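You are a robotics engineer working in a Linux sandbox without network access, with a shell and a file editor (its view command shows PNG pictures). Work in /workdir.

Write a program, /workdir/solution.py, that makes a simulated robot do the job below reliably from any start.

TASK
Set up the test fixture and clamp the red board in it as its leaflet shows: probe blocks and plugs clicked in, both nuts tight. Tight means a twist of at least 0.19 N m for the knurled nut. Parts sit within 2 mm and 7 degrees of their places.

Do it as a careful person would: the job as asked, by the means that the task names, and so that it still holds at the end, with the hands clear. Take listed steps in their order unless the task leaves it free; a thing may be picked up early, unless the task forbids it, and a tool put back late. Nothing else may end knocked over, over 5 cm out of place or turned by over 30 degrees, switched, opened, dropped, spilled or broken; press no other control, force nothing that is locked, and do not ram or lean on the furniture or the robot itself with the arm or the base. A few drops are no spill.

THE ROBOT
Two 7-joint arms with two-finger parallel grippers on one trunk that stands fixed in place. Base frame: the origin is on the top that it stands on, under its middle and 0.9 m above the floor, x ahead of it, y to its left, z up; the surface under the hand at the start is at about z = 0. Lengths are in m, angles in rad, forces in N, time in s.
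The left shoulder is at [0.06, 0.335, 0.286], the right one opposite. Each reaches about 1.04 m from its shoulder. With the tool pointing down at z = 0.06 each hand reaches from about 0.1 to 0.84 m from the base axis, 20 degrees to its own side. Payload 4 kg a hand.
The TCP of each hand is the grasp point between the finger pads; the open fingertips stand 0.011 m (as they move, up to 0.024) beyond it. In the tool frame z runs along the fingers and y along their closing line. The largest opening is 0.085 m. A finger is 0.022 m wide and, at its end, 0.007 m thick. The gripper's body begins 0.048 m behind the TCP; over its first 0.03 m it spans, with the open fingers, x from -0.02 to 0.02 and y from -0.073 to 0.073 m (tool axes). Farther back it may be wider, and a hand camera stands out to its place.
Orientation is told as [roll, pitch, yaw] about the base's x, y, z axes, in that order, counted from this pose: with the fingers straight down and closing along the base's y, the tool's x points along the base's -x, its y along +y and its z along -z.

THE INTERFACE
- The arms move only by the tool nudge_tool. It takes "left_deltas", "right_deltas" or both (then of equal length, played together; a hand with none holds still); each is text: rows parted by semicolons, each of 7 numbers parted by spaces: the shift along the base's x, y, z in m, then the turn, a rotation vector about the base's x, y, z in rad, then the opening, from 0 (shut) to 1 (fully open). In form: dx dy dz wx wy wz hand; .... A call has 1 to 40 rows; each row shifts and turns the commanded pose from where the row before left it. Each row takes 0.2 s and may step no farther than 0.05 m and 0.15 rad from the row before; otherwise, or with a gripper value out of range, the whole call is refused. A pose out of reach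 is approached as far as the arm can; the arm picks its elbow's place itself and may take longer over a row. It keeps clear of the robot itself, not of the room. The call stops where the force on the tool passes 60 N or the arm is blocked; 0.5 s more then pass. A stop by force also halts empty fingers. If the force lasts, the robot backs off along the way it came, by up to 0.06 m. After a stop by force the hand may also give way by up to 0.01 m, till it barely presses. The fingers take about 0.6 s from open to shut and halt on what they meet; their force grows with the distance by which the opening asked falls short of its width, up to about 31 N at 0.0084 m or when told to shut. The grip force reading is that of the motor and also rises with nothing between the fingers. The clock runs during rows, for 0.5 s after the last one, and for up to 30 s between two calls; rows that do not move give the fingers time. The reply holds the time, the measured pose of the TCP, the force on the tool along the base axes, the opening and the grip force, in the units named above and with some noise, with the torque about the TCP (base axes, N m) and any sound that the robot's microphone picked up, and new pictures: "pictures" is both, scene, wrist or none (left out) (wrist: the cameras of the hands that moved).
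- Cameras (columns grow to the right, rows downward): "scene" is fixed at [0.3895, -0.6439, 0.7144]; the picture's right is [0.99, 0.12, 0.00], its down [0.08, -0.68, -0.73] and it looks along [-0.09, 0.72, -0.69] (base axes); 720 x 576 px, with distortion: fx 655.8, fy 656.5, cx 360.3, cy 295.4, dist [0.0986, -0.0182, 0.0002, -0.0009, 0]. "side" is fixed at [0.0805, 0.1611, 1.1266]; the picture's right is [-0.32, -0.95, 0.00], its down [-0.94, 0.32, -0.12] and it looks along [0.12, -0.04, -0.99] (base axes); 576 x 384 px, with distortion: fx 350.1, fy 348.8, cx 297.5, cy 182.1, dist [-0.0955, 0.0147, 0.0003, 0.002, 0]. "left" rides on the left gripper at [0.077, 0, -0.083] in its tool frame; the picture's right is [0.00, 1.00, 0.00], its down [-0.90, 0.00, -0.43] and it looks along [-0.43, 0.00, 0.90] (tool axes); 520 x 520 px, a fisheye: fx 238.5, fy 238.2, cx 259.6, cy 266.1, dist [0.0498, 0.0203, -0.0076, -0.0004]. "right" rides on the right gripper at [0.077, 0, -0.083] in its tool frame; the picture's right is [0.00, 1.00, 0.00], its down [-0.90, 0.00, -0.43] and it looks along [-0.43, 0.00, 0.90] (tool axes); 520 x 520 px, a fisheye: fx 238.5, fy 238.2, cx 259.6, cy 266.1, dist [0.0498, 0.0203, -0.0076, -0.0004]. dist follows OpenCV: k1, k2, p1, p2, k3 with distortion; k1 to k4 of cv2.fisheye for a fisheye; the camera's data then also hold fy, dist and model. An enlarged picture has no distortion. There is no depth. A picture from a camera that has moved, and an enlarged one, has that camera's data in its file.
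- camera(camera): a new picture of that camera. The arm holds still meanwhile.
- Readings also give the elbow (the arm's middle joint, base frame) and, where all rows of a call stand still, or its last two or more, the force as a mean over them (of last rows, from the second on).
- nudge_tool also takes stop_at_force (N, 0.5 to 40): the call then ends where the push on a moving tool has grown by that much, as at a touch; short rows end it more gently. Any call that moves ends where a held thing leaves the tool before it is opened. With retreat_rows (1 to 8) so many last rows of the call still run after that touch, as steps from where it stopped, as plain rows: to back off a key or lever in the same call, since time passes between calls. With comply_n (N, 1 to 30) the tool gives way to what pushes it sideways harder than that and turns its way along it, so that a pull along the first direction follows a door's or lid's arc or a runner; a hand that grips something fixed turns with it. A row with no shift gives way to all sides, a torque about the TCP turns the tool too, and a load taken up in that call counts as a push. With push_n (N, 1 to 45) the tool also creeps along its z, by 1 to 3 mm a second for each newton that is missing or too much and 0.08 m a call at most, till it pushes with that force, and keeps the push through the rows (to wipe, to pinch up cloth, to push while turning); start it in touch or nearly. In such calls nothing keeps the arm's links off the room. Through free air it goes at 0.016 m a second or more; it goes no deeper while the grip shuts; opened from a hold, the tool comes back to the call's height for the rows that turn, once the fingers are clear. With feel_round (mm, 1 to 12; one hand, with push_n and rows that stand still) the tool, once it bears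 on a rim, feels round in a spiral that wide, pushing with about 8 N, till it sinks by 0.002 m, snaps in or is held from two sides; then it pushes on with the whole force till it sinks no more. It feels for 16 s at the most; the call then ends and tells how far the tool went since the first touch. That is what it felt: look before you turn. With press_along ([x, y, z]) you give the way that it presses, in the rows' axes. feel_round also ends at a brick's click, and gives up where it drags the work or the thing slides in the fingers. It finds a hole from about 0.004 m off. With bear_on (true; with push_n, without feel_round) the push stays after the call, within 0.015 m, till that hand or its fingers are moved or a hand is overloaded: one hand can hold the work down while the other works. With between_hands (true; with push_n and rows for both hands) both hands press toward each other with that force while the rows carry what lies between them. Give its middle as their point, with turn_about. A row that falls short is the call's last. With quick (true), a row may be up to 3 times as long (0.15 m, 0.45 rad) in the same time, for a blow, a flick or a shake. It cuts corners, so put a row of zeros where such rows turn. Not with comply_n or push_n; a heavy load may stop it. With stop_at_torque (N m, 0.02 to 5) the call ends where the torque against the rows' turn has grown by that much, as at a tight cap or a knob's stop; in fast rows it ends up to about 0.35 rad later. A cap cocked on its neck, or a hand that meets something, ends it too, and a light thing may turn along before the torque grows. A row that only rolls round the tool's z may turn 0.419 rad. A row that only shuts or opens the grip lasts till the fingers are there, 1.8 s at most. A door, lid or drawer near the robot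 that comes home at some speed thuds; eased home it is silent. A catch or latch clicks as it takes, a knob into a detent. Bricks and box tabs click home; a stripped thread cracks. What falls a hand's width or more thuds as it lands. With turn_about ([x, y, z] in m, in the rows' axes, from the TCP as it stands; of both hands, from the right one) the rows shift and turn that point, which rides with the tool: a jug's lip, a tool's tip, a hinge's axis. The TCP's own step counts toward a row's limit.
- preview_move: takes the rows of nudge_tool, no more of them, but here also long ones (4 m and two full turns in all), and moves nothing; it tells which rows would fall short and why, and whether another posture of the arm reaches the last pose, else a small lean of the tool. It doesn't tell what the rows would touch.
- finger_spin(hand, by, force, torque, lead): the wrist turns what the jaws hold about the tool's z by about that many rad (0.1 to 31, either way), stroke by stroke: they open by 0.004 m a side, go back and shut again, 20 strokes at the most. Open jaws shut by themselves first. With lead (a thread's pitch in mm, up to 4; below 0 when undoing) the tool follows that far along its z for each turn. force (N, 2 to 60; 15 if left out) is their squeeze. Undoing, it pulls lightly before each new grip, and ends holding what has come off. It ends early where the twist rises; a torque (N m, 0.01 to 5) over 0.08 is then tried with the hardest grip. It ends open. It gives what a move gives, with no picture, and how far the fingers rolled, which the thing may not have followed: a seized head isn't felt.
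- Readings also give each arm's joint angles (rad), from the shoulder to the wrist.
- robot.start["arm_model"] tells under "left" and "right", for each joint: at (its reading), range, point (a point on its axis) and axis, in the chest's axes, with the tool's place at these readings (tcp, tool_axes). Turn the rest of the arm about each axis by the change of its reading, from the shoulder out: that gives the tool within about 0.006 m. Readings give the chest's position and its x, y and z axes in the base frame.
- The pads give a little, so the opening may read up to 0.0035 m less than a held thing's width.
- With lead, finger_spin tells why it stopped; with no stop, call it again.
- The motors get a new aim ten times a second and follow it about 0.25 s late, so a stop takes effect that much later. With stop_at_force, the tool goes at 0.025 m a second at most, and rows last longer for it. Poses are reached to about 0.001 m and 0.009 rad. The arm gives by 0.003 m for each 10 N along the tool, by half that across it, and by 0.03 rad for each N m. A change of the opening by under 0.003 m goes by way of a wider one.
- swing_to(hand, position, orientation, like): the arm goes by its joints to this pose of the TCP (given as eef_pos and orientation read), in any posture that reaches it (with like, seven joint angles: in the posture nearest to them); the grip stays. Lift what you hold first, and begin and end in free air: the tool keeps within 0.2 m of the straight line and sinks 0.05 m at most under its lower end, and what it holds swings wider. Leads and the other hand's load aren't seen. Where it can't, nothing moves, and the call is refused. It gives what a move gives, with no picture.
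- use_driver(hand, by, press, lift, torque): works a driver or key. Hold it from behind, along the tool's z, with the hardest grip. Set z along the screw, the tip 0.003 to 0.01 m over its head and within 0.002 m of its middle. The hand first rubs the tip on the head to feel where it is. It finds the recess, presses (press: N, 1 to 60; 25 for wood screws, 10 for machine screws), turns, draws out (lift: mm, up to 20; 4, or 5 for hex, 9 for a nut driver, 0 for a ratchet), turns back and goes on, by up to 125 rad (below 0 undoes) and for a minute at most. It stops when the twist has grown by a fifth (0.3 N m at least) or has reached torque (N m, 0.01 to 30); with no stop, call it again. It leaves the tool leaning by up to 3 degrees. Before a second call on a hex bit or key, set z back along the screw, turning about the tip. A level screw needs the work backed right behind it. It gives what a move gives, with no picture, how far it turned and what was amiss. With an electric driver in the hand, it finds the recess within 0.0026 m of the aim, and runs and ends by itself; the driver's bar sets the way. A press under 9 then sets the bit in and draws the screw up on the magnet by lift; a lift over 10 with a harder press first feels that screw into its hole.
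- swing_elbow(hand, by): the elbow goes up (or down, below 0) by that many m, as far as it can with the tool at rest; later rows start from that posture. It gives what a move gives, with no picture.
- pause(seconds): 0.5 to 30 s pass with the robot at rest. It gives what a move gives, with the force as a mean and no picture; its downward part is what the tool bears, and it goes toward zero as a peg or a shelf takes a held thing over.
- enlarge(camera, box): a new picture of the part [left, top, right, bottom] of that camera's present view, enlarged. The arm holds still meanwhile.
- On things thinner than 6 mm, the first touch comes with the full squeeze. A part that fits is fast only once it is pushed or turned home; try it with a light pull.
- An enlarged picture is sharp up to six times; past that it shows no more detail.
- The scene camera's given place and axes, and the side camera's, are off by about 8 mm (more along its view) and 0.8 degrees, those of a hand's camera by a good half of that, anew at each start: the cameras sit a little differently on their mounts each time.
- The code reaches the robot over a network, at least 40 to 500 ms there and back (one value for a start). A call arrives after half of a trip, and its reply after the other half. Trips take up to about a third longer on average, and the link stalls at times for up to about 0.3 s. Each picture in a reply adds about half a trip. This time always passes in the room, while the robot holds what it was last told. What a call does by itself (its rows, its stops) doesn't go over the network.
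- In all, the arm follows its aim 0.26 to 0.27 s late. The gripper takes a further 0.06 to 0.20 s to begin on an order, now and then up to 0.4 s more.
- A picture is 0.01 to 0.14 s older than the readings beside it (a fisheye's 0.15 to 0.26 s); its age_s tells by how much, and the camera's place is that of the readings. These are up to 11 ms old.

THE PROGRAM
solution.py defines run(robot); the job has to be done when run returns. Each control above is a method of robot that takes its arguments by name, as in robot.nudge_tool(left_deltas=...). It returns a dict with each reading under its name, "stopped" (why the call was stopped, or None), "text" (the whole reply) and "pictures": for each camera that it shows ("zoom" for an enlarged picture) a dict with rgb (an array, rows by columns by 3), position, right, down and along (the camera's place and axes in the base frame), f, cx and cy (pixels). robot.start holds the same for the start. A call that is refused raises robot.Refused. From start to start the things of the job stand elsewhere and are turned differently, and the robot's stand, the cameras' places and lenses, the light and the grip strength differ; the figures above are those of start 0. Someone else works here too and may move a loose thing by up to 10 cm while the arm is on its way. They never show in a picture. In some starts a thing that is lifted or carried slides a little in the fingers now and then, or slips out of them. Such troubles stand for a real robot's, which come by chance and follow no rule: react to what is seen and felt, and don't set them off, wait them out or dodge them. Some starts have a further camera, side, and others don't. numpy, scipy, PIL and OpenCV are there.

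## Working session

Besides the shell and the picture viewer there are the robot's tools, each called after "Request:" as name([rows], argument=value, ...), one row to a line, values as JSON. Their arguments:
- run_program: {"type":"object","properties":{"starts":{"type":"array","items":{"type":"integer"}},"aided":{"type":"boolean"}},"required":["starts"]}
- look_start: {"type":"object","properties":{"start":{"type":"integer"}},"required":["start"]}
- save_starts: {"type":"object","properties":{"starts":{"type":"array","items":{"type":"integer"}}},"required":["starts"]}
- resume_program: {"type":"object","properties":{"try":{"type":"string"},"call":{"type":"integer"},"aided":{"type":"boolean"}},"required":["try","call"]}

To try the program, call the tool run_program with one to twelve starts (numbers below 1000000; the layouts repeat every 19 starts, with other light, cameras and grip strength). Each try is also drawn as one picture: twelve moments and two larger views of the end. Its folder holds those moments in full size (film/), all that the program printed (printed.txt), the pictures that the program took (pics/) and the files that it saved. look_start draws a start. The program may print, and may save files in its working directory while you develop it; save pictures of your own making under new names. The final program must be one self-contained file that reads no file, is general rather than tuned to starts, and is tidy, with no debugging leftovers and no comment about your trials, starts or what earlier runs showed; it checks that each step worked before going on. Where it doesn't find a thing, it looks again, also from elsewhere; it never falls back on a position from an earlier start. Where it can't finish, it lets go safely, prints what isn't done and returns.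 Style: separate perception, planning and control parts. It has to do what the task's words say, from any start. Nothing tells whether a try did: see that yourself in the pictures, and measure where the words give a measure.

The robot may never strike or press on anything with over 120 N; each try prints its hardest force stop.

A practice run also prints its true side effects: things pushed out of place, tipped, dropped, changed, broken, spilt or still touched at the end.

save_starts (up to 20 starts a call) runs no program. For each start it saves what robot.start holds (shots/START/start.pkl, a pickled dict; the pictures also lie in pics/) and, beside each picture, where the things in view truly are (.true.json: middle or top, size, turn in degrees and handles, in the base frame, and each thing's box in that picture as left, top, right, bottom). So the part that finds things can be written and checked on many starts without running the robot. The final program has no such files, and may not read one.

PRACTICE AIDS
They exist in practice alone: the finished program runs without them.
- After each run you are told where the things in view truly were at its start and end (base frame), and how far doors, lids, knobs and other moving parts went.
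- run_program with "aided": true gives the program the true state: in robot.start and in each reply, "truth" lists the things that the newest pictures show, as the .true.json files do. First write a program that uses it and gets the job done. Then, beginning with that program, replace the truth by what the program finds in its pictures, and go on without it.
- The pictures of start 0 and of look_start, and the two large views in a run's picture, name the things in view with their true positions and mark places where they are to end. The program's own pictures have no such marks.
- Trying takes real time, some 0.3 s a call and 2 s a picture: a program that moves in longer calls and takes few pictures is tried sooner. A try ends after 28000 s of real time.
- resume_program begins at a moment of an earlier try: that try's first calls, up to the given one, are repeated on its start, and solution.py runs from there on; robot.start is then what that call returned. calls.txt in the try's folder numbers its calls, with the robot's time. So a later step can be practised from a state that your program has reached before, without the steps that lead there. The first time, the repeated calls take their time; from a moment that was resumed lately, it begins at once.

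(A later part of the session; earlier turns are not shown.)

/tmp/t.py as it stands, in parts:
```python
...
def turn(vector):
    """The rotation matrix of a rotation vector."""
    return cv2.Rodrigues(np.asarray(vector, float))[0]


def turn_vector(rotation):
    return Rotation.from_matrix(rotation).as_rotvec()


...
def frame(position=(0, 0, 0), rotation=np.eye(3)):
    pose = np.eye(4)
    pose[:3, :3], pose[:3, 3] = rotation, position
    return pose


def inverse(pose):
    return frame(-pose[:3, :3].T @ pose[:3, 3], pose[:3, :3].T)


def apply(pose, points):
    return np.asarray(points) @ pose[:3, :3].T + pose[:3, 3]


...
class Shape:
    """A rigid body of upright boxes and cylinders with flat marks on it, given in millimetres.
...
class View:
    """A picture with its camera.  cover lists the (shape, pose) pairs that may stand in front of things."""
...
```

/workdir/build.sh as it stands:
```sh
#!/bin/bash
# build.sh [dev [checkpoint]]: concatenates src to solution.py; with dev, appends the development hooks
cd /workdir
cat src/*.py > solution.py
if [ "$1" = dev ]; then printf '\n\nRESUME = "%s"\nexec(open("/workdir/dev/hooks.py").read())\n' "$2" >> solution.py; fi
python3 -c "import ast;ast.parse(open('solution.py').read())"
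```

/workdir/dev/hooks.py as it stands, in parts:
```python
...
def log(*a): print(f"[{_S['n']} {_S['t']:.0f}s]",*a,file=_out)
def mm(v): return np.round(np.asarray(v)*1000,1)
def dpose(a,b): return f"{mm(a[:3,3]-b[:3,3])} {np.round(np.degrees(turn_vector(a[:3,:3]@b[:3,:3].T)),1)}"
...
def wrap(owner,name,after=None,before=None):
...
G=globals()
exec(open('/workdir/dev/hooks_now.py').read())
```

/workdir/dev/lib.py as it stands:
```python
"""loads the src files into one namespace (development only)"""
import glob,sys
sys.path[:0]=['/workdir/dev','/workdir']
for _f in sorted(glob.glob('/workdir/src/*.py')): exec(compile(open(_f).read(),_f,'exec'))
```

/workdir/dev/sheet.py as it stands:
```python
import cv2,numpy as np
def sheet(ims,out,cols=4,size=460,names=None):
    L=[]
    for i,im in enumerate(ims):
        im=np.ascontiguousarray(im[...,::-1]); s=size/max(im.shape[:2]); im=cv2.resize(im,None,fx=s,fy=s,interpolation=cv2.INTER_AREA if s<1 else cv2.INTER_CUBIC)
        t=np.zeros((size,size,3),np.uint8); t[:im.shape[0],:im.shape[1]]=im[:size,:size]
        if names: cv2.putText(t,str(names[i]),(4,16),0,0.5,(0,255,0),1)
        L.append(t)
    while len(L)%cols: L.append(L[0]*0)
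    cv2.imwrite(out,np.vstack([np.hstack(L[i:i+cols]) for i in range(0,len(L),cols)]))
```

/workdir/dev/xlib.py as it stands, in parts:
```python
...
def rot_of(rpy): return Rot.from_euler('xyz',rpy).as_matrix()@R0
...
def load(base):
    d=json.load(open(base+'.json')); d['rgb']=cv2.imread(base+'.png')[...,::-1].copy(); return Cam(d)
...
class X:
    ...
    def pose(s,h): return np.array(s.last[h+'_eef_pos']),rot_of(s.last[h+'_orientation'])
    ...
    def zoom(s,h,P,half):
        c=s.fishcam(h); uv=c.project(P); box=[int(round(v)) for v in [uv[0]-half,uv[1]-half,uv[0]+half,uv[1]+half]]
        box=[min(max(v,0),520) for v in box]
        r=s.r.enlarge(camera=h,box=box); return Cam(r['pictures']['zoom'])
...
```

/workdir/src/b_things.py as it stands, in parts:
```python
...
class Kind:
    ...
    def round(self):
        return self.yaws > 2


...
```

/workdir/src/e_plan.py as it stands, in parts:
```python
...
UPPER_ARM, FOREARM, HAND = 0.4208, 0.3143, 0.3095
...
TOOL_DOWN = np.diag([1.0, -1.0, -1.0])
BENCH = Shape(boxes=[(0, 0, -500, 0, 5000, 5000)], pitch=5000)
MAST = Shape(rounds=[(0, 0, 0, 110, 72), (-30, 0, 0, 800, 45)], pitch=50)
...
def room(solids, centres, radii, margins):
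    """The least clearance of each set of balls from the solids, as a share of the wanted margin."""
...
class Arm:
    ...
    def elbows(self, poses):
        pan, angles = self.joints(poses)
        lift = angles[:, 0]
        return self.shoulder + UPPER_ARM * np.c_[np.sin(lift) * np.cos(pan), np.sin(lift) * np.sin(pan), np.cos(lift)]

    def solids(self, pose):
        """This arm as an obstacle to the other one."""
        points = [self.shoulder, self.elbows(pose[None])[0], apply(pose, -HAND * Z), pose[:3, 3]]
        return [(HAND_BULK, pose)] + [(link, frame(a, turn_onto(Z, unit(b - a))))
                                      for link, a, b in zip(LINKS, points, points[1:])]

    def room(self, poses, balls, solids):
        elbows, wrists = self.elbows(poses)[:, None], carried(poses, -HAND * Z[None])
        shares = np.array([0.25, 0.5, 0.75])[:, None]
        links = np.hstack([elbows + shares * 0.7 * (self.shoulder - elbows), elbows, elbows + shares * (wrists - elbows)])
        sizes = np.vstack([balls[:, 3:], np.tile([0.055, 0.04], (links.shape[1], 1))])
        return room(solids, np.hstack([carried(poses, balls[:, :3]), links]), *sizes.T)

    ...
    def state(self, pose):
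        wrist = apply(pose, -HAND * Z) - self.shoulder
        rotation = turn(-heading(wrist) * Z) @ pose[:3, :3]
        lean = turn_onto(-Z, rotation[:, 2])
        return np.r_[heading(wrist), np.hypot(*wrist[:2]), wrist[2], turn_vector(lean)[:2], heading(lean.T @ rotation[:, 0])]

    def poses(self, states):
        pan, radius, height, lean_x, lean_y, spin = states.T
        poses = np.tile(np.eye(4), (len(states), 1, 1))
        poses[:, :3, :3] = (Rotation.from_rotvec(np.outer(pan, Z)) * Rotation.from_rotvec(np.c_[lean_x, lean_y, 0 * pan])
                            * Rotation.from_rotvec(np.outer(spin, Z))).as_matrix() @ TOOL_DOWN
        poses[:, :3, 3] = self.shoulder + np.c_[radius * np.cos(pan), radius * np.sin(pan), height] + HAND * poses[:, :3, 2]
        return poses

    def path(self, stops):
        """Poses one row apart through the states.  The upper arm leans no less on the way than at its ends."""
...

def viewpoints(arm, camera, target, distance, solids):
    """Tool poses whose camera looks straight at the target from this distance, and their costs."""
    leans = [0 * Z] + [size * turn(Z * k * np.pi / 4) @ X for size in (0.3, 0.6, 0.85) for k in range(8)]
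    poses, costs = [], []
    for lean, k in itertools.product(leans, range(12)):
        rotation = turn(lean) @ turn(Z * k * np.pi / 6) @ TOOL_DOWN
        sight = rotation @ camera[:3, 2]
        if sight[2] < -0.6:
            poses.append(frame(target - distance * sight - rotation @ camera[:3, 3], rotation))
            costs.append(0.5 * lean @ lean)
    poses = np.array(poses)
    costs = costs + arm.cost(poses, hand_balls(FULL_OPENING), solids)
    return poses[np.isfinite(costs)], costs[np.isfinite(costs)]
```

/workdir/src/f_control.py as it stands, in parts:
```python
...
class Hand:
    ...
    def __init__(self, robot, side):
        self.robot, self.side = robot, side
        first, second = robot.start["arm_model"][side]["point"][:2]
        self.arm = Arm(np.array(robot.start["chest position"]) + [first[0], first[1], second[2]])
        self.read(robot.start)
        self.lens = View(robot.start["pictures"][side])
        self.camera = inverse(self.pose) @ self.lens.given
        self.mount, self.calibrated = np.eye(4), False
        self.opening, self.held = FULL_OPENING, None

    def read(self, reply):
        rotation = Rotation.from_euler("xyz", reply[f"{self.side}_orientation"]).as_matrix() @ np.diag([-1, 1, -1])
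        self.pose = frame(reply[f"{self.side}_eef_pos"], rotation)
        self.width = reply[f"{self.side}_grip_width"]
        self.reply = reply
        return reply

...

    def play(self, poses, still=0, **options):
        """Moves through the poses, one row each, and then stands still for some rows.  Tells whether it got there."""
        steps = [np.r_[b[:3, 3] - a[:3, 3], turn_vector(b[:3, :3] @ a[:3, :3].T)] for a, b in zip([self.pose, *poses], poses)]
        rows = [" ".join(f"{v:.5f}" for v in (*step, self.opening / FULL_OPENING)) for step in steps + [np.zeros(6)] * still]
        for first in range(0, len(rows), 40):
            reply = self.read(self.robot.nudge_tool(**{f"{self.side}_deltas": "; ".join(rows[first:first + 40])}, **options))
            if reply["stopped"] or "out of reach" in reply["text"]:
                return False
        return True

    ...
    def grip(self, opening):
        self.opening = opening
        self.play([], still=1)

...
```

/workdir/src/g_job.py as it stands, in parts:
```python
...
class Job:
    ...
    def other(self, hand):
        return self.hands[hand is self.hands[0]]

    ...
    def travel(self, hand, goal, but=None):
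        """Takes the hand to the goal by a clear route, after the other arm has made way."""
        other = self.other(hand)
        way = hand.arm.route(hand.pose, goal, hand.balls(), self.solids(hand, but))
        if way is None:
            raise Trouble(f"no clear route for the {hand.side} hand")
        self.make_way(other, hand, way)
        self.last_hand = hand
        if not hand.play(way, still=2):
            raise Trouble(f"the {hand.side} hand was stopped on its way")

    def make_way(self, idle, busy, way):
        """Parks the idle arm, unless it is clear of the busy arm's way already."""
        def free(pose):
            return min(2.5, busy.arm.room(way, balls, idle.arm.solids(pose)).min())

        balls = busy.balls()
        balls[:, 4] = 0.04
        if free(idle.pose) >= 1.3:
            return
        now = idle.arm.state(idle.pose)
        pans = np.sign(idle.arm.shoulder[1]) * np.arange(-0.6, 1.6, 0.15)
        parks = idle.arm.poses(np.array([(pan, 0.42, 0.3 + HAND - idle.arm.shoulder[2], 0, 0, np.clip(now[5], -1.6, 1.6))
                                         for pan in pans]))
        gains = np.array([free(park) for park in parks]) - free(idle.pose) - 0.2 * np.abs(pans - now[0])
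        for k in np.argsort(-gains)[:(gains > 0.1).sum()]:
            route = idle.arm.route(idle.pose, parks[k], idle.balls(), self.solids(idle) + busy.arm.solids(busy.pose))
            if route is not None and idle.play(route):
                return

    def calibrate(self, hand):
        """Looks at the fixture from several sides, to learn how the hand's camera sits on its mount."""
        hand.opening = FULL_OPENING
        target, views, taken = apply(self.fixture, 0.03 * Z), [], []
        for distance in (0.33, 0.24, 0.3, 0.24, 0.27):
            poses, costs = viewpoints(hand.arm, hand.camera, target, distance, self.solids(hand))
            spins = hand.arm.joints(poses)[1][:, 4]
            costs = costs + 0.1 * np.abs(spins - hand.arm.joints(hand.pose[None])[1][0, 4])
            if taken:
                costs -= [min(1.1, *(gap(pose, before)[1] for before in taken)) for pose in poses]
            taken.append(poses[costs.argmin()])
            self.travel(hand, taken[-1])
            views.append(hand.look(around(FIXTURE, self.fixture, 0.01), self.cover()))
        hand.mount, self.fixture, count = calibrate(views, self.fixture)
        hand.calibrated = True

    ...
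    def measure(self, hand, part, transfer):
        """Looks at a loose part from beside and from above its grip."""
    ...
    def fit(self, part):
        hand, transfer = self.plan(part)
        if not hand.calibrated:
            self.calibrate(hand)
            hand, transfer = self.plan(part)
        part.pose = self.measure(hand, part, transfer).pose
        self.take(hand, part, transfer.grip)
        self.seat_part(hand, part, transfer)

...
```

```bash
cd /workdir; python3 - <<'E'
import sys,pickle; sys.path.insert(0,'dev')
from xlib import *
np.set_printoptions(precision=2,suppress=True,linewidth=150)
for f in ('dev/log4.pkl','dev/log5.pkl','runs/006_start0/log.pkl'):
    L=pickle.load(open(f,'rb')); print(f,type(L),len(L))
    it=list(L.items()) if isinstance(L,dict) else L
    print(str(it[0])[:600]); print(str(it[3])[:600])
for s in range(0,19):
    d=pickle.load(open(f'shots/{s}/start.pkl','rb'))
    o=[]
    for h in('left','right'):
        R=rot_of(d[h+'_orientation']); o.append(R.T@(d['pictures'][h]['position']-d[h+'_eef_pos'])*1000)
        m=d['arm_model'][h]; o.append((np.array(m['tcp'])+d['chest position']-d[h+'_eef_pos'])*1000)
    print(s,*o)
E
```

```text
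dev/log4.pkl <class 'dict'> 29
('cal0', <xlib.Cam object at 0x7ffb33f5b380>)
('cal3', <xlib.Cam object at 0x7ffb3399c050>)
dev/log5.pkl <class 'dict'> 24
('cal0', <xlib.Cam object at 0x7ffb339b2ad0>)
('cal3', <xlib.Cam object at 0x7ffb339b2cb0>)
runs/006_start0/log.pkl <class 'dict'> 19
('grip_side', <xlib.Cam object at 0x7ffb4c9272f0>)
('w1', <xlib.Cam object at 0x7ffb339b2670>)
0 [ 76.4   0.2 -83.4] [-0.1  0.   0.1] [ 76.9   1.3 -82.4] [ 0.2  0.1 -0.1]
1 [ 76.5   0.4 -83.1] [-0.2  0.   0. ] [ 77.2    0.51 -82.6 ] [ 0.  -0.3 -0. ]
2 [ 77.1  -0.3 -83.1] [0.  0.2 0.1] [ 76.5  -0.6 -82.7] [0.  0.  0.2]
3 [ 77.1   0.6 -83.3] [0.1 0.2 0.3] [ 77.7  -0.2 -82.2] [0.1 0.1 0. ]
4 [ 77.3   0.7 -83.1] [-0.4  0.4  0.1] [ 77.6  -0.1 -82.1] [ 0.   0.1 -0.3]
5 [ 77.4   0.4 -83.7] [-0.1 -0.1  0.3] [ 77.9  -0.7 -82.6] [-0.4 -0.2  0. ]
6 [ 76.5  -0.4 -82.9] [-0.1 -0.1  0. ] [ 76.4  -0.1 -82.5] [-0.3 -0.2  0. ]
7 [ 77.03   0.1  -83.45] [ 0.  -0.1 -0.1] [ 77.13  -0.3  -83.15] [-0.1  0.1  0.1]
8 [ 77.5    0.03 -83.3 ] [-0.3  0.  -0.1] [ 77.3   -0.31 -82.7 ] [-0.1 -0.   0. ]
9 [ 76.9   0.3 -83.6] [-0.1  0.   0.3] [ 77.4   1.1 -82.7] [0.1 0.3 0.1]
10 [ 77.    0.7 -83.5] [-0.2 -0.2  0.1] [ 78.     0.76 -82.3 ] [-0.1  0.1 -0.2]
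11 [ 76.23   0.3  -83.25] [-0.1  0.3  0.3] [ 76.8   0.7 -82.8] [-0.1  0.1  0.2]
12 [ 77.1   0.9 -83.3] [0.1 0.4 0.1] [ 77.9  -0.2 -82.5] [0.1 0.1 0.2]
13 [ 76.   -0.6 -81.9] [0.  0.  0.3] [ 75.8  -0.3 -82.4] [0.1 0.1 0. ]
14 [ 77.7   0.1 -83.3] [-0.3  0.3  0.1] [ 77.2   -0.74 -82.3 ] [-0.2  0.3  0. ]
15 [ 76.4  -0.3 -83.2] [0.  0.  0.3] [ 76.1   0.4 -82.8] [-0.   0.   0.4]
16 [ 76.9   0.5 -83.1] [-0.1 -0.1 -0.2] [ 77.5    0.34 -82.7 ] [0.1 0.2 0.1]
17 [ 77.2   0.3 -83.1] [-0.1  0.3 -0. ] [ 77.6  -0.3 -82.5] [-0.2  0.2  0. ]
18 [ 76.6   0.5 -83.2] [0.1 0.  0.1] [ 77.6   0.5 -82.7] [0.1 0.  0.2]
```

```bash
cd /workdir; python3 - <<'E'
s=open('src/e_plan.py').read()
s=s.replace('''BENCH = Shape(''','''CAMERA = frame([0.077, 0, -0.083], turn(-0.4462 * Y) @ turn(Z * np.pi / 2))
BENCH = Shape(''')
s=s.replace("def viewpoints(arm, camera, target","def viewpoints(arm, target").replace("camera[:3, 2]","CAMERA[:3, 2]").replace("camera[:3, 3]","CAMERA[:3, 3]")
s=s.replace('''    def solids(self, pose):
        """This arm as an obstacle to the other one."""
        points = [self.shoulder, self.elbows(pose[None])[0], apply(pose, -HAND * Z), pose[:3, 3]]''','''    def solids(self, pose, elbow=None):
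        """This arm as an obstacle to the other one."""
        elbow = self.elbows(pose[None])[0] if elbow is None else elbow
        points = [self.shoulder, elbow, apply(pose, -HAND * Z), pose[:3, 3]]''')
open('src/e_plan.py','w').write(s)
s=open('src/f_control.py').read()
s=s.replace('''        self.read(robot.start)
        self.lens = View(robot.start["pictures"][side])
        self.camera = inverse(self.pose) @ self.lens.given
''','''        self.lens = View(robot.start["pictures"][side])
        self.offset = (self.lens.given @ inverse(CAMERA))[:3, 3] - robot.start[f"{side}_eef_pos"]
        self.read(robot.start)
''')
s=s.replace('''frame(reply[f"{self.side}_eef_pos"], rotation)
''','''frame(reply[f"{self.side}_eef_pos"] + self.offset, rotation)
        self.elbow = np.array(reply[f"{self.side}_elbow"])
''').replace("self.camera","CAMERA")
s=s.replace('''    def play(self''','''    def solids(self):
        return self.arm.solids(self.pose, self.elbow)

    def play(self''')
open('src/f_control.py','w').write(s)
s=open('src/g_job.py').read()
s=s.replace("hand.arm, hand.camera, target","hand.arm, target")
s=s.replace("self.make_way(other, hand, way)","self.make_way(hand, way, 0.05)").replace("        other = self.other(hand)\n","")
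a=s.index('    def make_way'); b=s.index('    def calibrate')
s=s[:a]+'''    def make_way(self, busy, way, margin):
        """Parks the idle arm, unless it keeps the margin from the busy arm at all poses of the way already."""
        def free(solids):
            return min(0.14, busy.arm.room(way, balls, solids, reach=0.15).min())

        idle, balls = self.other(busy), busy.balls()
        present = free(idle.solids())
        if present >= margin:
            return
        now = idle.arm.state(idle.pose)
        pans = np.sign(idle.arm.shoulder[1]) * np.arange(-0.6, 1.6, 0.15)
        parks = idle.arm.poses(np.array([(pan, 0.42, 0.3 + HAND - idle.arm.shoulder[2], 0, 0, np.clip(now[5], -1.6, 1.6))
                                         for pan in pans]))
        gains = np.array([free(idle.arm.solids(park)) for park in parks]) - present - 0.01 * np.abs(pans - now[0])
        for k in np.argsort(-gains)[:(gains > 0.005).sum()]:
            route = idle.arm.route(idle.pose, parks[k], idle.balls(), self.solids(idle) + busy.solids())
            if route is not None and idle.play(route):
                return

'''+s[b:]
s=s.replace("busy.arm.room(way, balls, solids, reach=0.15).min())","0.05 * busy.arm.room(way, balls, solids).min())").replace('''        idle, balls = self.other(busy), busy.balls()
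''','''        idle, balls = self.other(busy), busy.balls()
        balls[:, 4] = 0.05
''')
s=s.replace('''        part.pose = self.measure(''','''        self.make_way(hand, np.array([transfer.pick, transfer.goal @ transfer.grip.tool]), 0.1)
        part.pose = self.measure(''')
open('src/g_job.py','w').write(s)
s=open('src/e_plan.py').read()
s=s.replace("np.tile([0.055, 0.04], ","np.tile([0.055, 0.05], ")
open('src/e_plan.py','w').write(s)
s=open('dev/hooks_now.py').read()
s+='''
def _b(h,*a,**k): _S['before']=h.pose
wrap(Hand,'look',lambda r,h,*a,**k: log('look',h.side,dpose(h.pose,_S['before']),mm(turn_vector(h.pose[:3,:3]@_S['before'][:3,:3].T)),h.reply[h.side+'_orientation']),_b)
'''
open('dev/hooks_now.py','w').write(s)
E
python3 -c "
import sys; sys.path.insert(0,'dev')
from lib import *
print(CAMERA.round(4))"
./build.sh dev /workdir/runs/010_start0/ck201.pkl; sed -n 200,202p runs/010_start0/calls.txt
```

```text
[[ 0.     -0.9021 -0.4315  0.077 ]
 [ 1.      0.      0.      0.    ]
 [ 0.     -0.4315  0.9021 -0.083 ]
 [ 0.      0.      0.      1.    ]]
200 330.7 s nudge_tool
201 330.8 s enlarge
202 336.6 s nudge_tool
```

Request:
resume_program(try="010_start0", call=201)

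```text
start 0: the program ran to its end; ended at 799 s after 102 calls; force stops 0; side effects: none; picture: runs/011_start0/film.png
truly, at the start (base frame, m): test fixture middle [0.362, 0.13, 0.047], turned -90.0 degrees; locating pin middle [0.187, 0.433, 0.016], turned 60.0 degrees; support post middle [0.52, 0.1, 0.012], turned -79.0 degrees; stop sleeve middle [0.211, 0.211, 0.02], turned 11.0 degrees; locating pin middle [0.522, 0.25, 0.016], turned 171.0 degrees; support post middle [0.122, 0.143, 0.012], turned 179.0 degrees; stop sleeve middle [0.577, 0.427, 0.02], turned -85.0 degrees; sensor board middle [0.162, -0.025, 0.013], turned -114.0 degrees; pressure plate middle [0.418, -0.168, 0.026], turned -104.0 degrees; probe block middle [0.499, 0.059, 0.012], turned -79.0 degrees; probe block middle [0.242, 0.089, 0.012], turned -4.0 degrees; probe block middle [0.213, 0.147, 0.012], turned -152.0 degrees; probe block middle [0.078, 0.244, 0.012], turned 33.0 degrees; knurled nut middle [0.491, 0.311, 0.008], turned 101.0 degrees; knurled nut middle [0.401, 0.398, 0.021], turned -65.0 degrees; coding plug middle [0.094, -0.25, 0.016], turned 29.0 degrees
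truly, at the end (base frame, m): test fixture middle [0.362, 0.13, 0.047], turned -90.0 degrees; locating pin middle [0.348, 0.186, 0.042], turned 44.0 degrees; support post middle [0.412, 0.186, 0.039], turned -60.0 degrees; stop sleeve middle [0.38, 0.222, 0.056], turned 7.0 degrees; locating pin middle [0.412, 0.074, 0.043], turned -156.0 degrees; support post middle [0.348, 0.074, 0.039], turned 151.0 degrees; stop sleeve middle [0.379, 0.038, 0.056], turned -135.0 degrees; sensor board middle [0.378, 0.13, 0.065], turned -90.0 degrees; pressure plate middle [0.38, 0.131, 0.087], turned -90.0 degrees; probe block middle [0.399, 0.154, 0.04], turned -90.0 degrees; probe block middle [0.361, 0.154, 0.041], turned -90.0 degrees; probe block middle [0.361, 0.106, 0.04], turned 89.0 degrees; knurled nut middle [0.38, 0.222, 0.092], turned 162.0 degrees; knurled nut middle [0.56, -0.035, 0.008], turned 106.0 degrees; coding plug middle [0.296, 0.164, 0.044], turned -91.0 degrees; loopback plug middle [0.295, 0.096, 0.044], turned 90.0 degrees
```

```bash
cd /workdir; cut -c1-560 runs/011_start0/out.txt | sed 's/stopped in row 5 (\(left\|right\) hand)//; s/.push_n.: //; s/, .press_along.: \[0, 0, -1\]//'
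```

```text
[202 0s] CHECKPOINT right stop sleeve
[202 0s] PLAN right stop sleeve left 0.06 lean 0 w 17.8
[205 344s] look left [-0.1 -0.1 -0.3] [ 0.1 -0.  -0.1] [ 1.2 -0.4 -2.1] [-0.002, 0.002, -0.693]
[207 346s] look left [ 0.1  0.1 -0.3] [ 0.  -0.1 -0.1] [ 0.6 -1.3 -1.2] [-0.002, -0.001, -0.703]
[207 346s] loose 0.77 187 [1.4 0.9 0. ] [-0.  0.  0.]
[212 356s] look left [-0.1  0.2 -0.3] [ 0.  -0.1 -0.1] [ 0.5 -1.  -1. ] [-0.002, 0.0, -1.566]
[212 356s] fixture 0.75 183 [ 1.9 -0.3  0.7] [ 0.1 -0.  -0.5]
[213 356s] look left [ 0.1  0.  -0. ] [ 0. -0. -0.] [ 0.1 -0.2 -0.1] [-0.002, 0.0, -1.566]
[213 356s] held 0.8 63 [-0.2  0.7  0.1] [-0.1 -0.3 -0. ]
[215 369s]     nudge_ l 5 {8, 'feel_round': 3} [379.4  36.6  76.5] F [0.2, 0.1, 1.1] w 0.0179 [1.031, 0.627, 0.414, 1.878, -0.351, 0.712, -1.995] the left tool went since the first touch: [-0.0011, -0.0003, -0.0001] | : it sank and bears again, or is held from two sides
[218 372s] look left [-0.4  0.4 -0.5] [ 0. -0. -0.] [ 0.5 -0.7 -0.5] [0.007, 0.011, -1.567]
[218 372s] SEATED right stop sleeve depth [-0.7 -1.4 -0.5] check 0.9 [-0.8 -0.4 -0.3] real 397
[218 372s] CHECKPOINT pressure plate
[218 372s] PLAN pressure plate left 0.12 lean 0 w 16.3
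[221 382s] look left [ 0.1 -0.1 -0.2] [-0.1 -0.1 -0.1] [-2.4 -1.3 -1.2] [0.0, 0.0, 1.325]
[223 383s] look left [ 0.1 -0.2 -0.2] [-0.  -0.  -0.1] [-0.5 -0.2 -1. ] [-0.002, 0.002, 1.325]
[223 383s] loose 0.49 734 [0.1 0.8 0. ] [-0.  -0.  -0.2]
[228 392s] look left [ 0.1 -0.  -0.1] [-0.1 -0.  -0.1] [-2.  -0.7 -0.9] [0.005, 0.002, 1.567]
[228 392s] fixture 0.52 294 [-1.1 -1.4  0.2] [ 0.  -0.  -0.3]
[229 392s] look left [-0.   0.1  0.1] [-0.  0.  0.] [-0.1  0.1  0.2] [0.005, 0.002, 1.567]
[229 392s] held 0.51 239 [-0.8  0.9  0. ] [-0.  -2.6 -0. ]
[232 406s]     nudge_ l 5 {8, 'feel_round': 3} [379.  131.6 120.8] F [1.5, -0.1, -1.7] w 0.0179 [0.269, 0.424, -0.337, 2.056, 0.178, 0.641, 0.874] the left tool went since the first touch: [-0.0017, 0.0007, -0.003] | : it sank and bears again, or is held from two sides
[235 408s] look left [ 0.   0.2 -0.2] [-0.1 -0.  -0. ] [-2.  -0.4 -0.4] [-0.028, 0.052, 1.541]
[235 408s] SEATED pressure plate depth [-2.2  1.1 10.2] check 0.42 [-1.5  0.8  0.1] real 481
[235 408s] CHECKPOINT left knurled nut
[235 408s] PLAN left knurled nut left 0.07 lean 0 w 26.0
[237 415s] look left [ 0.1  0.2 -0.3] [ 0.  -0.1 -0.1] [ 0.8 -2.5 -1.5] [0.007, -0.002, -2.159]
[239 416s] look left [-0.2 -0.  -0.4] [ 0.  -0.1 -0.1] [ 0.8 -1.1 -1.2] [-0.003, 0.0, -2.159]
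[239 416s] loose 0.71 216 [ 0.8 -1.6  0. ] [ 0. -0. -0.]
[244 424s] look left [ 0.1  0.3 -0.2] [ 0.  -0.1  0. ] [ 0.8 -2.2  0.5] [0.005, -0.002, -2.376]
[244 424s] fixture 0.68 267 [-0.2  1.1 -0.1] [-0.1 -0.   0.3]
[245 424s] look left [-0.   0.  -0.1] [0. 0. 0.] [0.1 0.1 0.1] [0.005, -0.002, -2.376]
[245 424s] held 0.77 83 [0.1 0.6 0.1] [-0.2  2.1  0. ]
[247 433s]     nudge_ l 5 {8, 'feel_round': 3} [379.4 220.8 117.7] F [-0.4, -0.1, 0.3] w 0.026 [0.487, 0.375, 0.237, 2.124, -0.178, 0.681, -0.913] the left tool went since the first touch: [0.0, -0.0001, -0.0005] | : it sank and bears again, or is held from two sides
[248 499s]     finger l 1 {'hand': 'left', 'by': 31, 'lead': 1, 'torque': 0.3} [380.6 222.  117. ] F [0.4, -0.6, -0.2] w 0.0388 [-0.518, 0.775, -1.274, 2.098, 0.892, 0.998, 3.021] fingers rolled: 17.628 | strokes: 6
[249 566s]     finger l 1 {'hand': 'left', 'by': 31, 'lead': 1, 'torque': 0.3} [381.5 222.2 115.5] F [0.8, 0.9, 0.6] w 0.0393 [-0.377, 0.592, -0.962, 2.091, 0.644, 0.82, 2.046] fingers rolled: 11.537 | strokes: 6 | stopped: the twist at the wrist rose to the torque asked for
[251 568s] look left [ 0.3  0.5 -0.2] [ 0.   0.1 -0. ] [ 0.3  1.  -0.7] [-0.005, 0.028, 0.117]
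[251 568s] SEATED left knurled nut depth [-0.7 -1.3  4.8] check 0.74 [ 1.3  0.8 -1.1] real 883
[251 568s] CHECKPOINT right knurled nut
[251 568s] PLAN right knurled nut left 0.07 lean 0 w 26.0
[253 573s] look left [-0.   0.1 -0.3] [-0.1 -0.  -0.1] [-1.6 -0.8 -0.9] [-0.004, 0.005, 2.014]
[255 574s] look left [ 0.3 -0.1 -0.5] [-0.1 -0.1 -0.1] [-2.1 -1.3 -2. ] [0.002, -0.007, 2.006]
[255 574s] loose 0.65 218 [0.5 0.2 0.5] [-0.4 -2.4  0. ]
[261 584s] look left [-0.   0.2 -0.1] [-0. -0. -0.] [-0.2 -0.4 -0.7] [0.0, 0.007, 1.047]
[261 584s] fixture 0.61 309 [ 0.9  1.3 -0. ] [ 0.1  0.  -0.3]
[262 584s] look left [-0.   0.1 -0.1] [0. 0. 0.] [0.1 0.3 0.1] [0.0, 0.007, 1.047]
[262 584s] held 0.73 81 [-0.7  0.5  0.1] [-0.1  1.4  0. ]
[265 604s]     nudge_ l 5 {8, 'feel_round': 3} [378.2  39.3 124.3] F [-3.4, -1.4, 7.5] w 0.0261 [0.307, 0.623, -0.668, 1.801, 0.501, 0.908, 0.89] the left tool went since the first touch: [-0.0016, 0.0022, -0.0013]
[266 666s]     finger l 1 {'hand': 'left', 'by': 31, 'lead': 1, 'torque': 0.3} [387.9  35.6 128.8] F [-0.1, -0.2, -0.3] w 0.0392 [0.084, 0.855, -1.154, 1.758, 0.885, 1.166, 3.025] fingers rolled: 15.01 | strokes: 6
[267 738s]     finger l 1 {'hand': 'left', 'by': 31, 'lead': 1, 'torque': 0.3} [390.7  36.  132.5] F [-0.1, 0.6, -0.1] w 0.0 [0.497, 0.56, -0.361, 1.756, 0.274, 0.892, 0.429] fingers rolled: 12.566 | strokes: 5 | stopped: the grip shut on nothing
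[268 740s]     finger l 1 {'hand': 'left', 'by': 31, 'lead': 1, 'torque': 0.3} [390.7  36.  132.5] F [0.0, -0.7, -0.5] w 0.0 [0.497, 0.56, -0.361, 1.756, 0.274, 0.892, 0.429] fingers rolled: 0.0 | strokes: 0 | stopped: the jaws are shut, and hold nothing
[269 742s]     finger l 1 {'hand': 'left', 'by': 31, 'lead': 1, 'torque': 0.3} [390.6  36.  132.5] F [0.2, 0.3, 0.7] w 0.0 [0.496, 0.56, -0.361, 1.756, 0.274, 0.892, 0.429] fingers rolled: 0.0 | strokes: 0 | stopped: the jaws are shut, and hold nothing
[270 744s]     finger l 1 {'hand': 'left', 'by': 31, 'lead': 1, 'torque': 0.3} [390.6  36.  132.5] F [0.6, -0.4, -0.1] w 0.0 [0.496, 0.56, -0.361, 1.756, 0.274, 0.892, 0.429] fingers rolled: 0.0 | strokes: 0 | stopped: the jaws are shut, and hold nothing
[272 746s] look left [-0.1 -0.2 -0.3] [-0.  -0.1 -0.1] [-0.6 -1.2 -2.1] [-0.009, -0.028, 1.728]
[272 746s] SEATED right knurled nut depth [-1.3  1.9 12.2] check 0.1 [-0.1 -0.4 -2.3] real 1298
[272 746s] CHECKPOINT purple plug
[272 746s] PLAN purple plug left 1.25 lean 18 w 14.5
[274 751s] look left [-0.1  0.2 -0.5] [-0.  -0.1 -0. ] [-0.3 -2.1 -0.6] [0.003, -0.319, -2.634]
[276 753s] look left [-0.   0.1 -0.2] [ 0.  -0.1 -0.1] [ 0.2 -2.4 -1.1] [-0.002, -0.31, -2.634]
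[276 753s] loose 0.57 310 [-1.  -1.2  0. ] [-0.  -0.   1.1]
[281 764s] look left [ 0.   0.2 -0.2] [ 0.  -0.1 -0.1] [ 0.1 -1.2 -1.6] [-0.003, -0.312, 1.561]
[281 764s] fixture 0.54 141 [-1.6 -1.2  1.3] [-0.1  0.1  0.1]
[282 764s] look left [ 0.1 -0.1 -0. ] [-0. -0.  0.] [-0.1 -0.1  0.2] [-0.003, -0.312, 1.561]
[282 764s] held 0.67 85 [ 2.   0.9 -0.7] [ 0.2  1.8 -0. ]
[284 769s]     nudge_ l 5 {25, 'feel_round': 3} [296.4 159.8  68. ] F [-0.8, 0.7, 0.8] w 0.0146 [0.677, 0.586, -0.248, 2.112, 0.49, 0.808, 0.274] the left tool went since the first touch: [-0.0003, -0.0001, -0.0057] | heard: snap | : it sank and bears again, or is held from two sides
[287 772s] look left [ 0.4  0.3 -0.3] [-0.1 -0.1 -0.1] [-1.9 -1.6 -2. ] [0.007, -0.351, 1.557]
[287 772s] SEATED purple plug depth [ 0.  -0.2  2.4] check 0.83 [0.2 0.9 2. ] real 1343
[287 772s] CHECKPOINT white plug
[287 772s] PLAN white plug left 0.57 lean 0 w 34.0
[289 775s] look left [-0.  -0.1 -0.2] [-0.1  0.1 -0.1] [-1.6  0.9 -1.7] [0.002, -0.002, 0.525]
[291 777s] look left [-0.1 -0.2  0. ] [-0.1  0.1 -0.1] [-1.2  0.9 -1.2] [0.002, -0.002, 0.525]
[291 777s] loose 0.54 237 [-4.4 -3.4  0. ] [0.  0.  2.3]
[297 787s] look left [ 0.1  0.1 -0.3] [0. 0. 0.] [0.3 0.7 0. ] [-0.002, -0.004, -0.009]
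[297 787s] fixture 0.67 139 [ 2.8  0.1 -0.1] [-0.  -0.1  0.2]
[298 787s] look left [-0.  -0.1 -0. ] [0. 0. 0.] [0.1 0.1 0.2] [-0.002, -0.004, -0.009]
[298 787s] held 0.74 91 [ 0.7  0.5 -0.1] [-0.1  4.9  0.1]
[300 796s]     nudge_ l 5 {25, 'feel_round': 3} [292.9  95.8  64.9] F [1.2, 0.1, 0.9] w 0.0339 [0.377, 0.56, -0.632, 2.255, 0.859, 0.527, 1.449] the left tool went since the first touch: [-0.0027, -0.0005, -0.0058] | heard: snap | : it sank and bears again, or is held from two sides
[303 799s] look left [-0.1 -0.  -0.2] [-0.1 -0.  -0.1] [-0.9 -0.8 -2.1] [0.004, -0.087, -0.007]
[303 799s] SEATED white plug depth [-2.3 -0.3  3.4] check 0.73 [-0.  -0.1  1.1] real 1400
```

View /workdir/runs/011_start0/film.png

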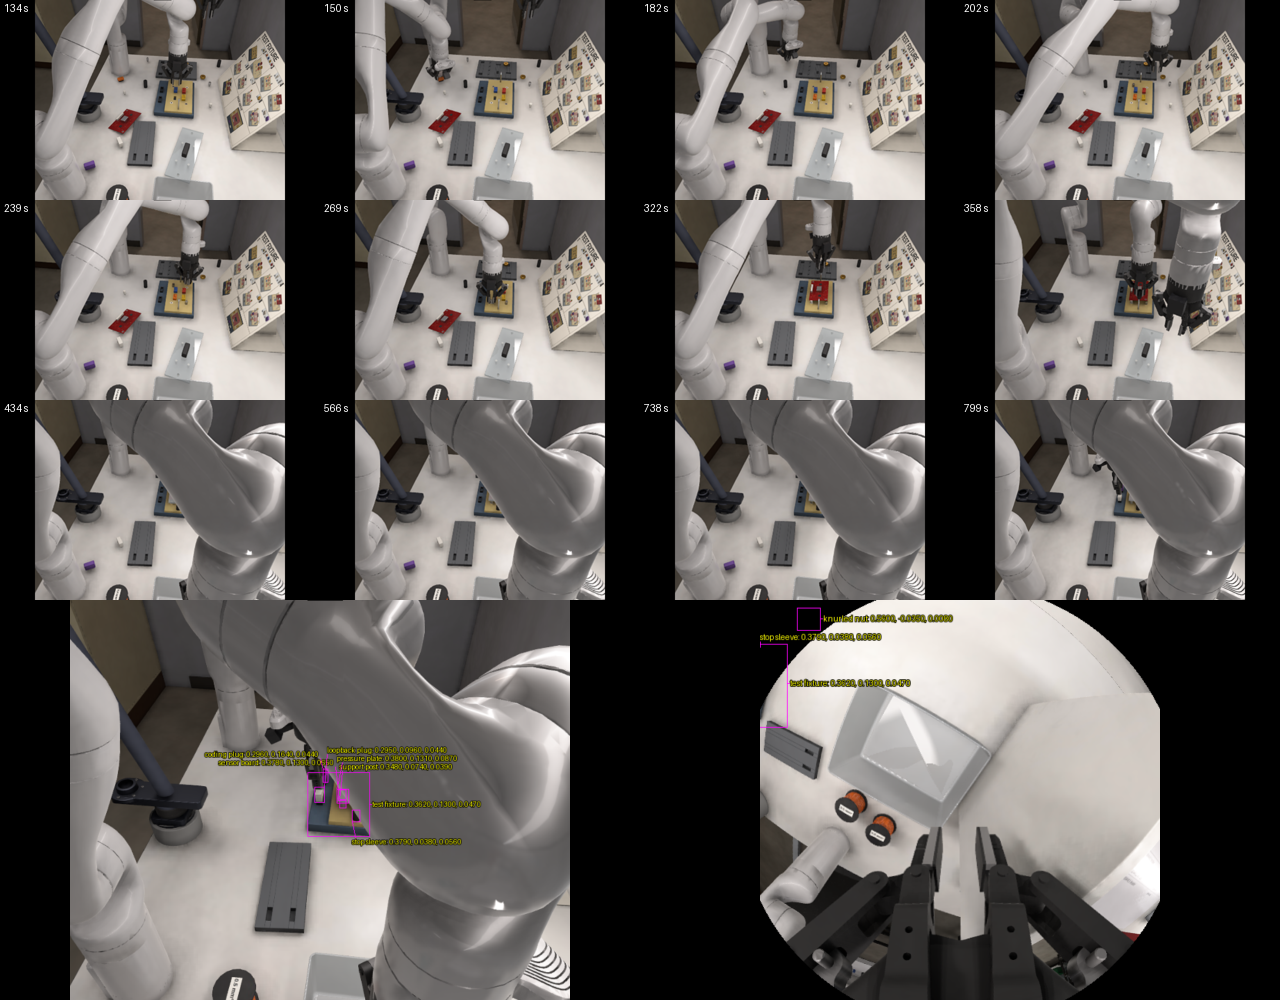

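```bash
cd /workdir; ls runs/011_start0/pics | head -80 | tr '\n' ' '; python3 - <<'E'
import sys; sys.path.insert(0,'/workdir/dev')
from sheet import *
import glob
d='/workdir/runs/011_start0/'
f=sorted(glob.glob(d+'o*.jpg')); f=[f[i] for i in (2,3,5,6,7,10,11,14)]
z=sorted(glob.glob(d+'pics/*zoom.png')); print(len(z)); f+=[z[-26],z[-21],z[-6],z[-1]]
sheet([cv2.imread(x)[...,::-1] for x in f],'/workdir/pics/a.png',4,440,[x.split('/')[-1] for x in f])
E
```

```text
238_zoom.json 238_zoom.png 243_zoom.json 243_zoom.png 245_zoom.json 245_zoom.png 250_zoom.json 250_zoom.png 251_zoom.json 251_zoom.png 257_zoom.json 257_zoom.png 261_zoom.json 261_zoom.png 263_zoom.json 263_zoom.png 268_zoom.json 268_zoom.png 269_zoom.json 269_zoom.png 276_zoom.json 276_zoom.png 278_zoom.json 278_zoom.png 280_zoom.json 280_zoom.png 285_zoom.json 285_zoom.png 286_zoom.json 286_zoom.png 295_zoom.json 295_zoom.png 297_zoom.json 297_zoom.png 299_zoom.json 299_zoom.png 305_zoom.json 305_zoom.png 306_zoom.json 306_zoom.png 319_zoom.json 319_zoom.png 321_zoom.json 321_zoom.png 323_zoom.json 323_zoom.png 328_zoom.json 328_zoom.png 329_zoom.json 329_zoom.png 334_zoom.json 334_zoom.png 336_zoom.json 336_zoom.png 339_zoom.json 339_zoom.png 345_zoom.json 345_zoom.png 346_zoom.json 346_zoom.png 351_zoom.json 351_zoom.png 31
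```

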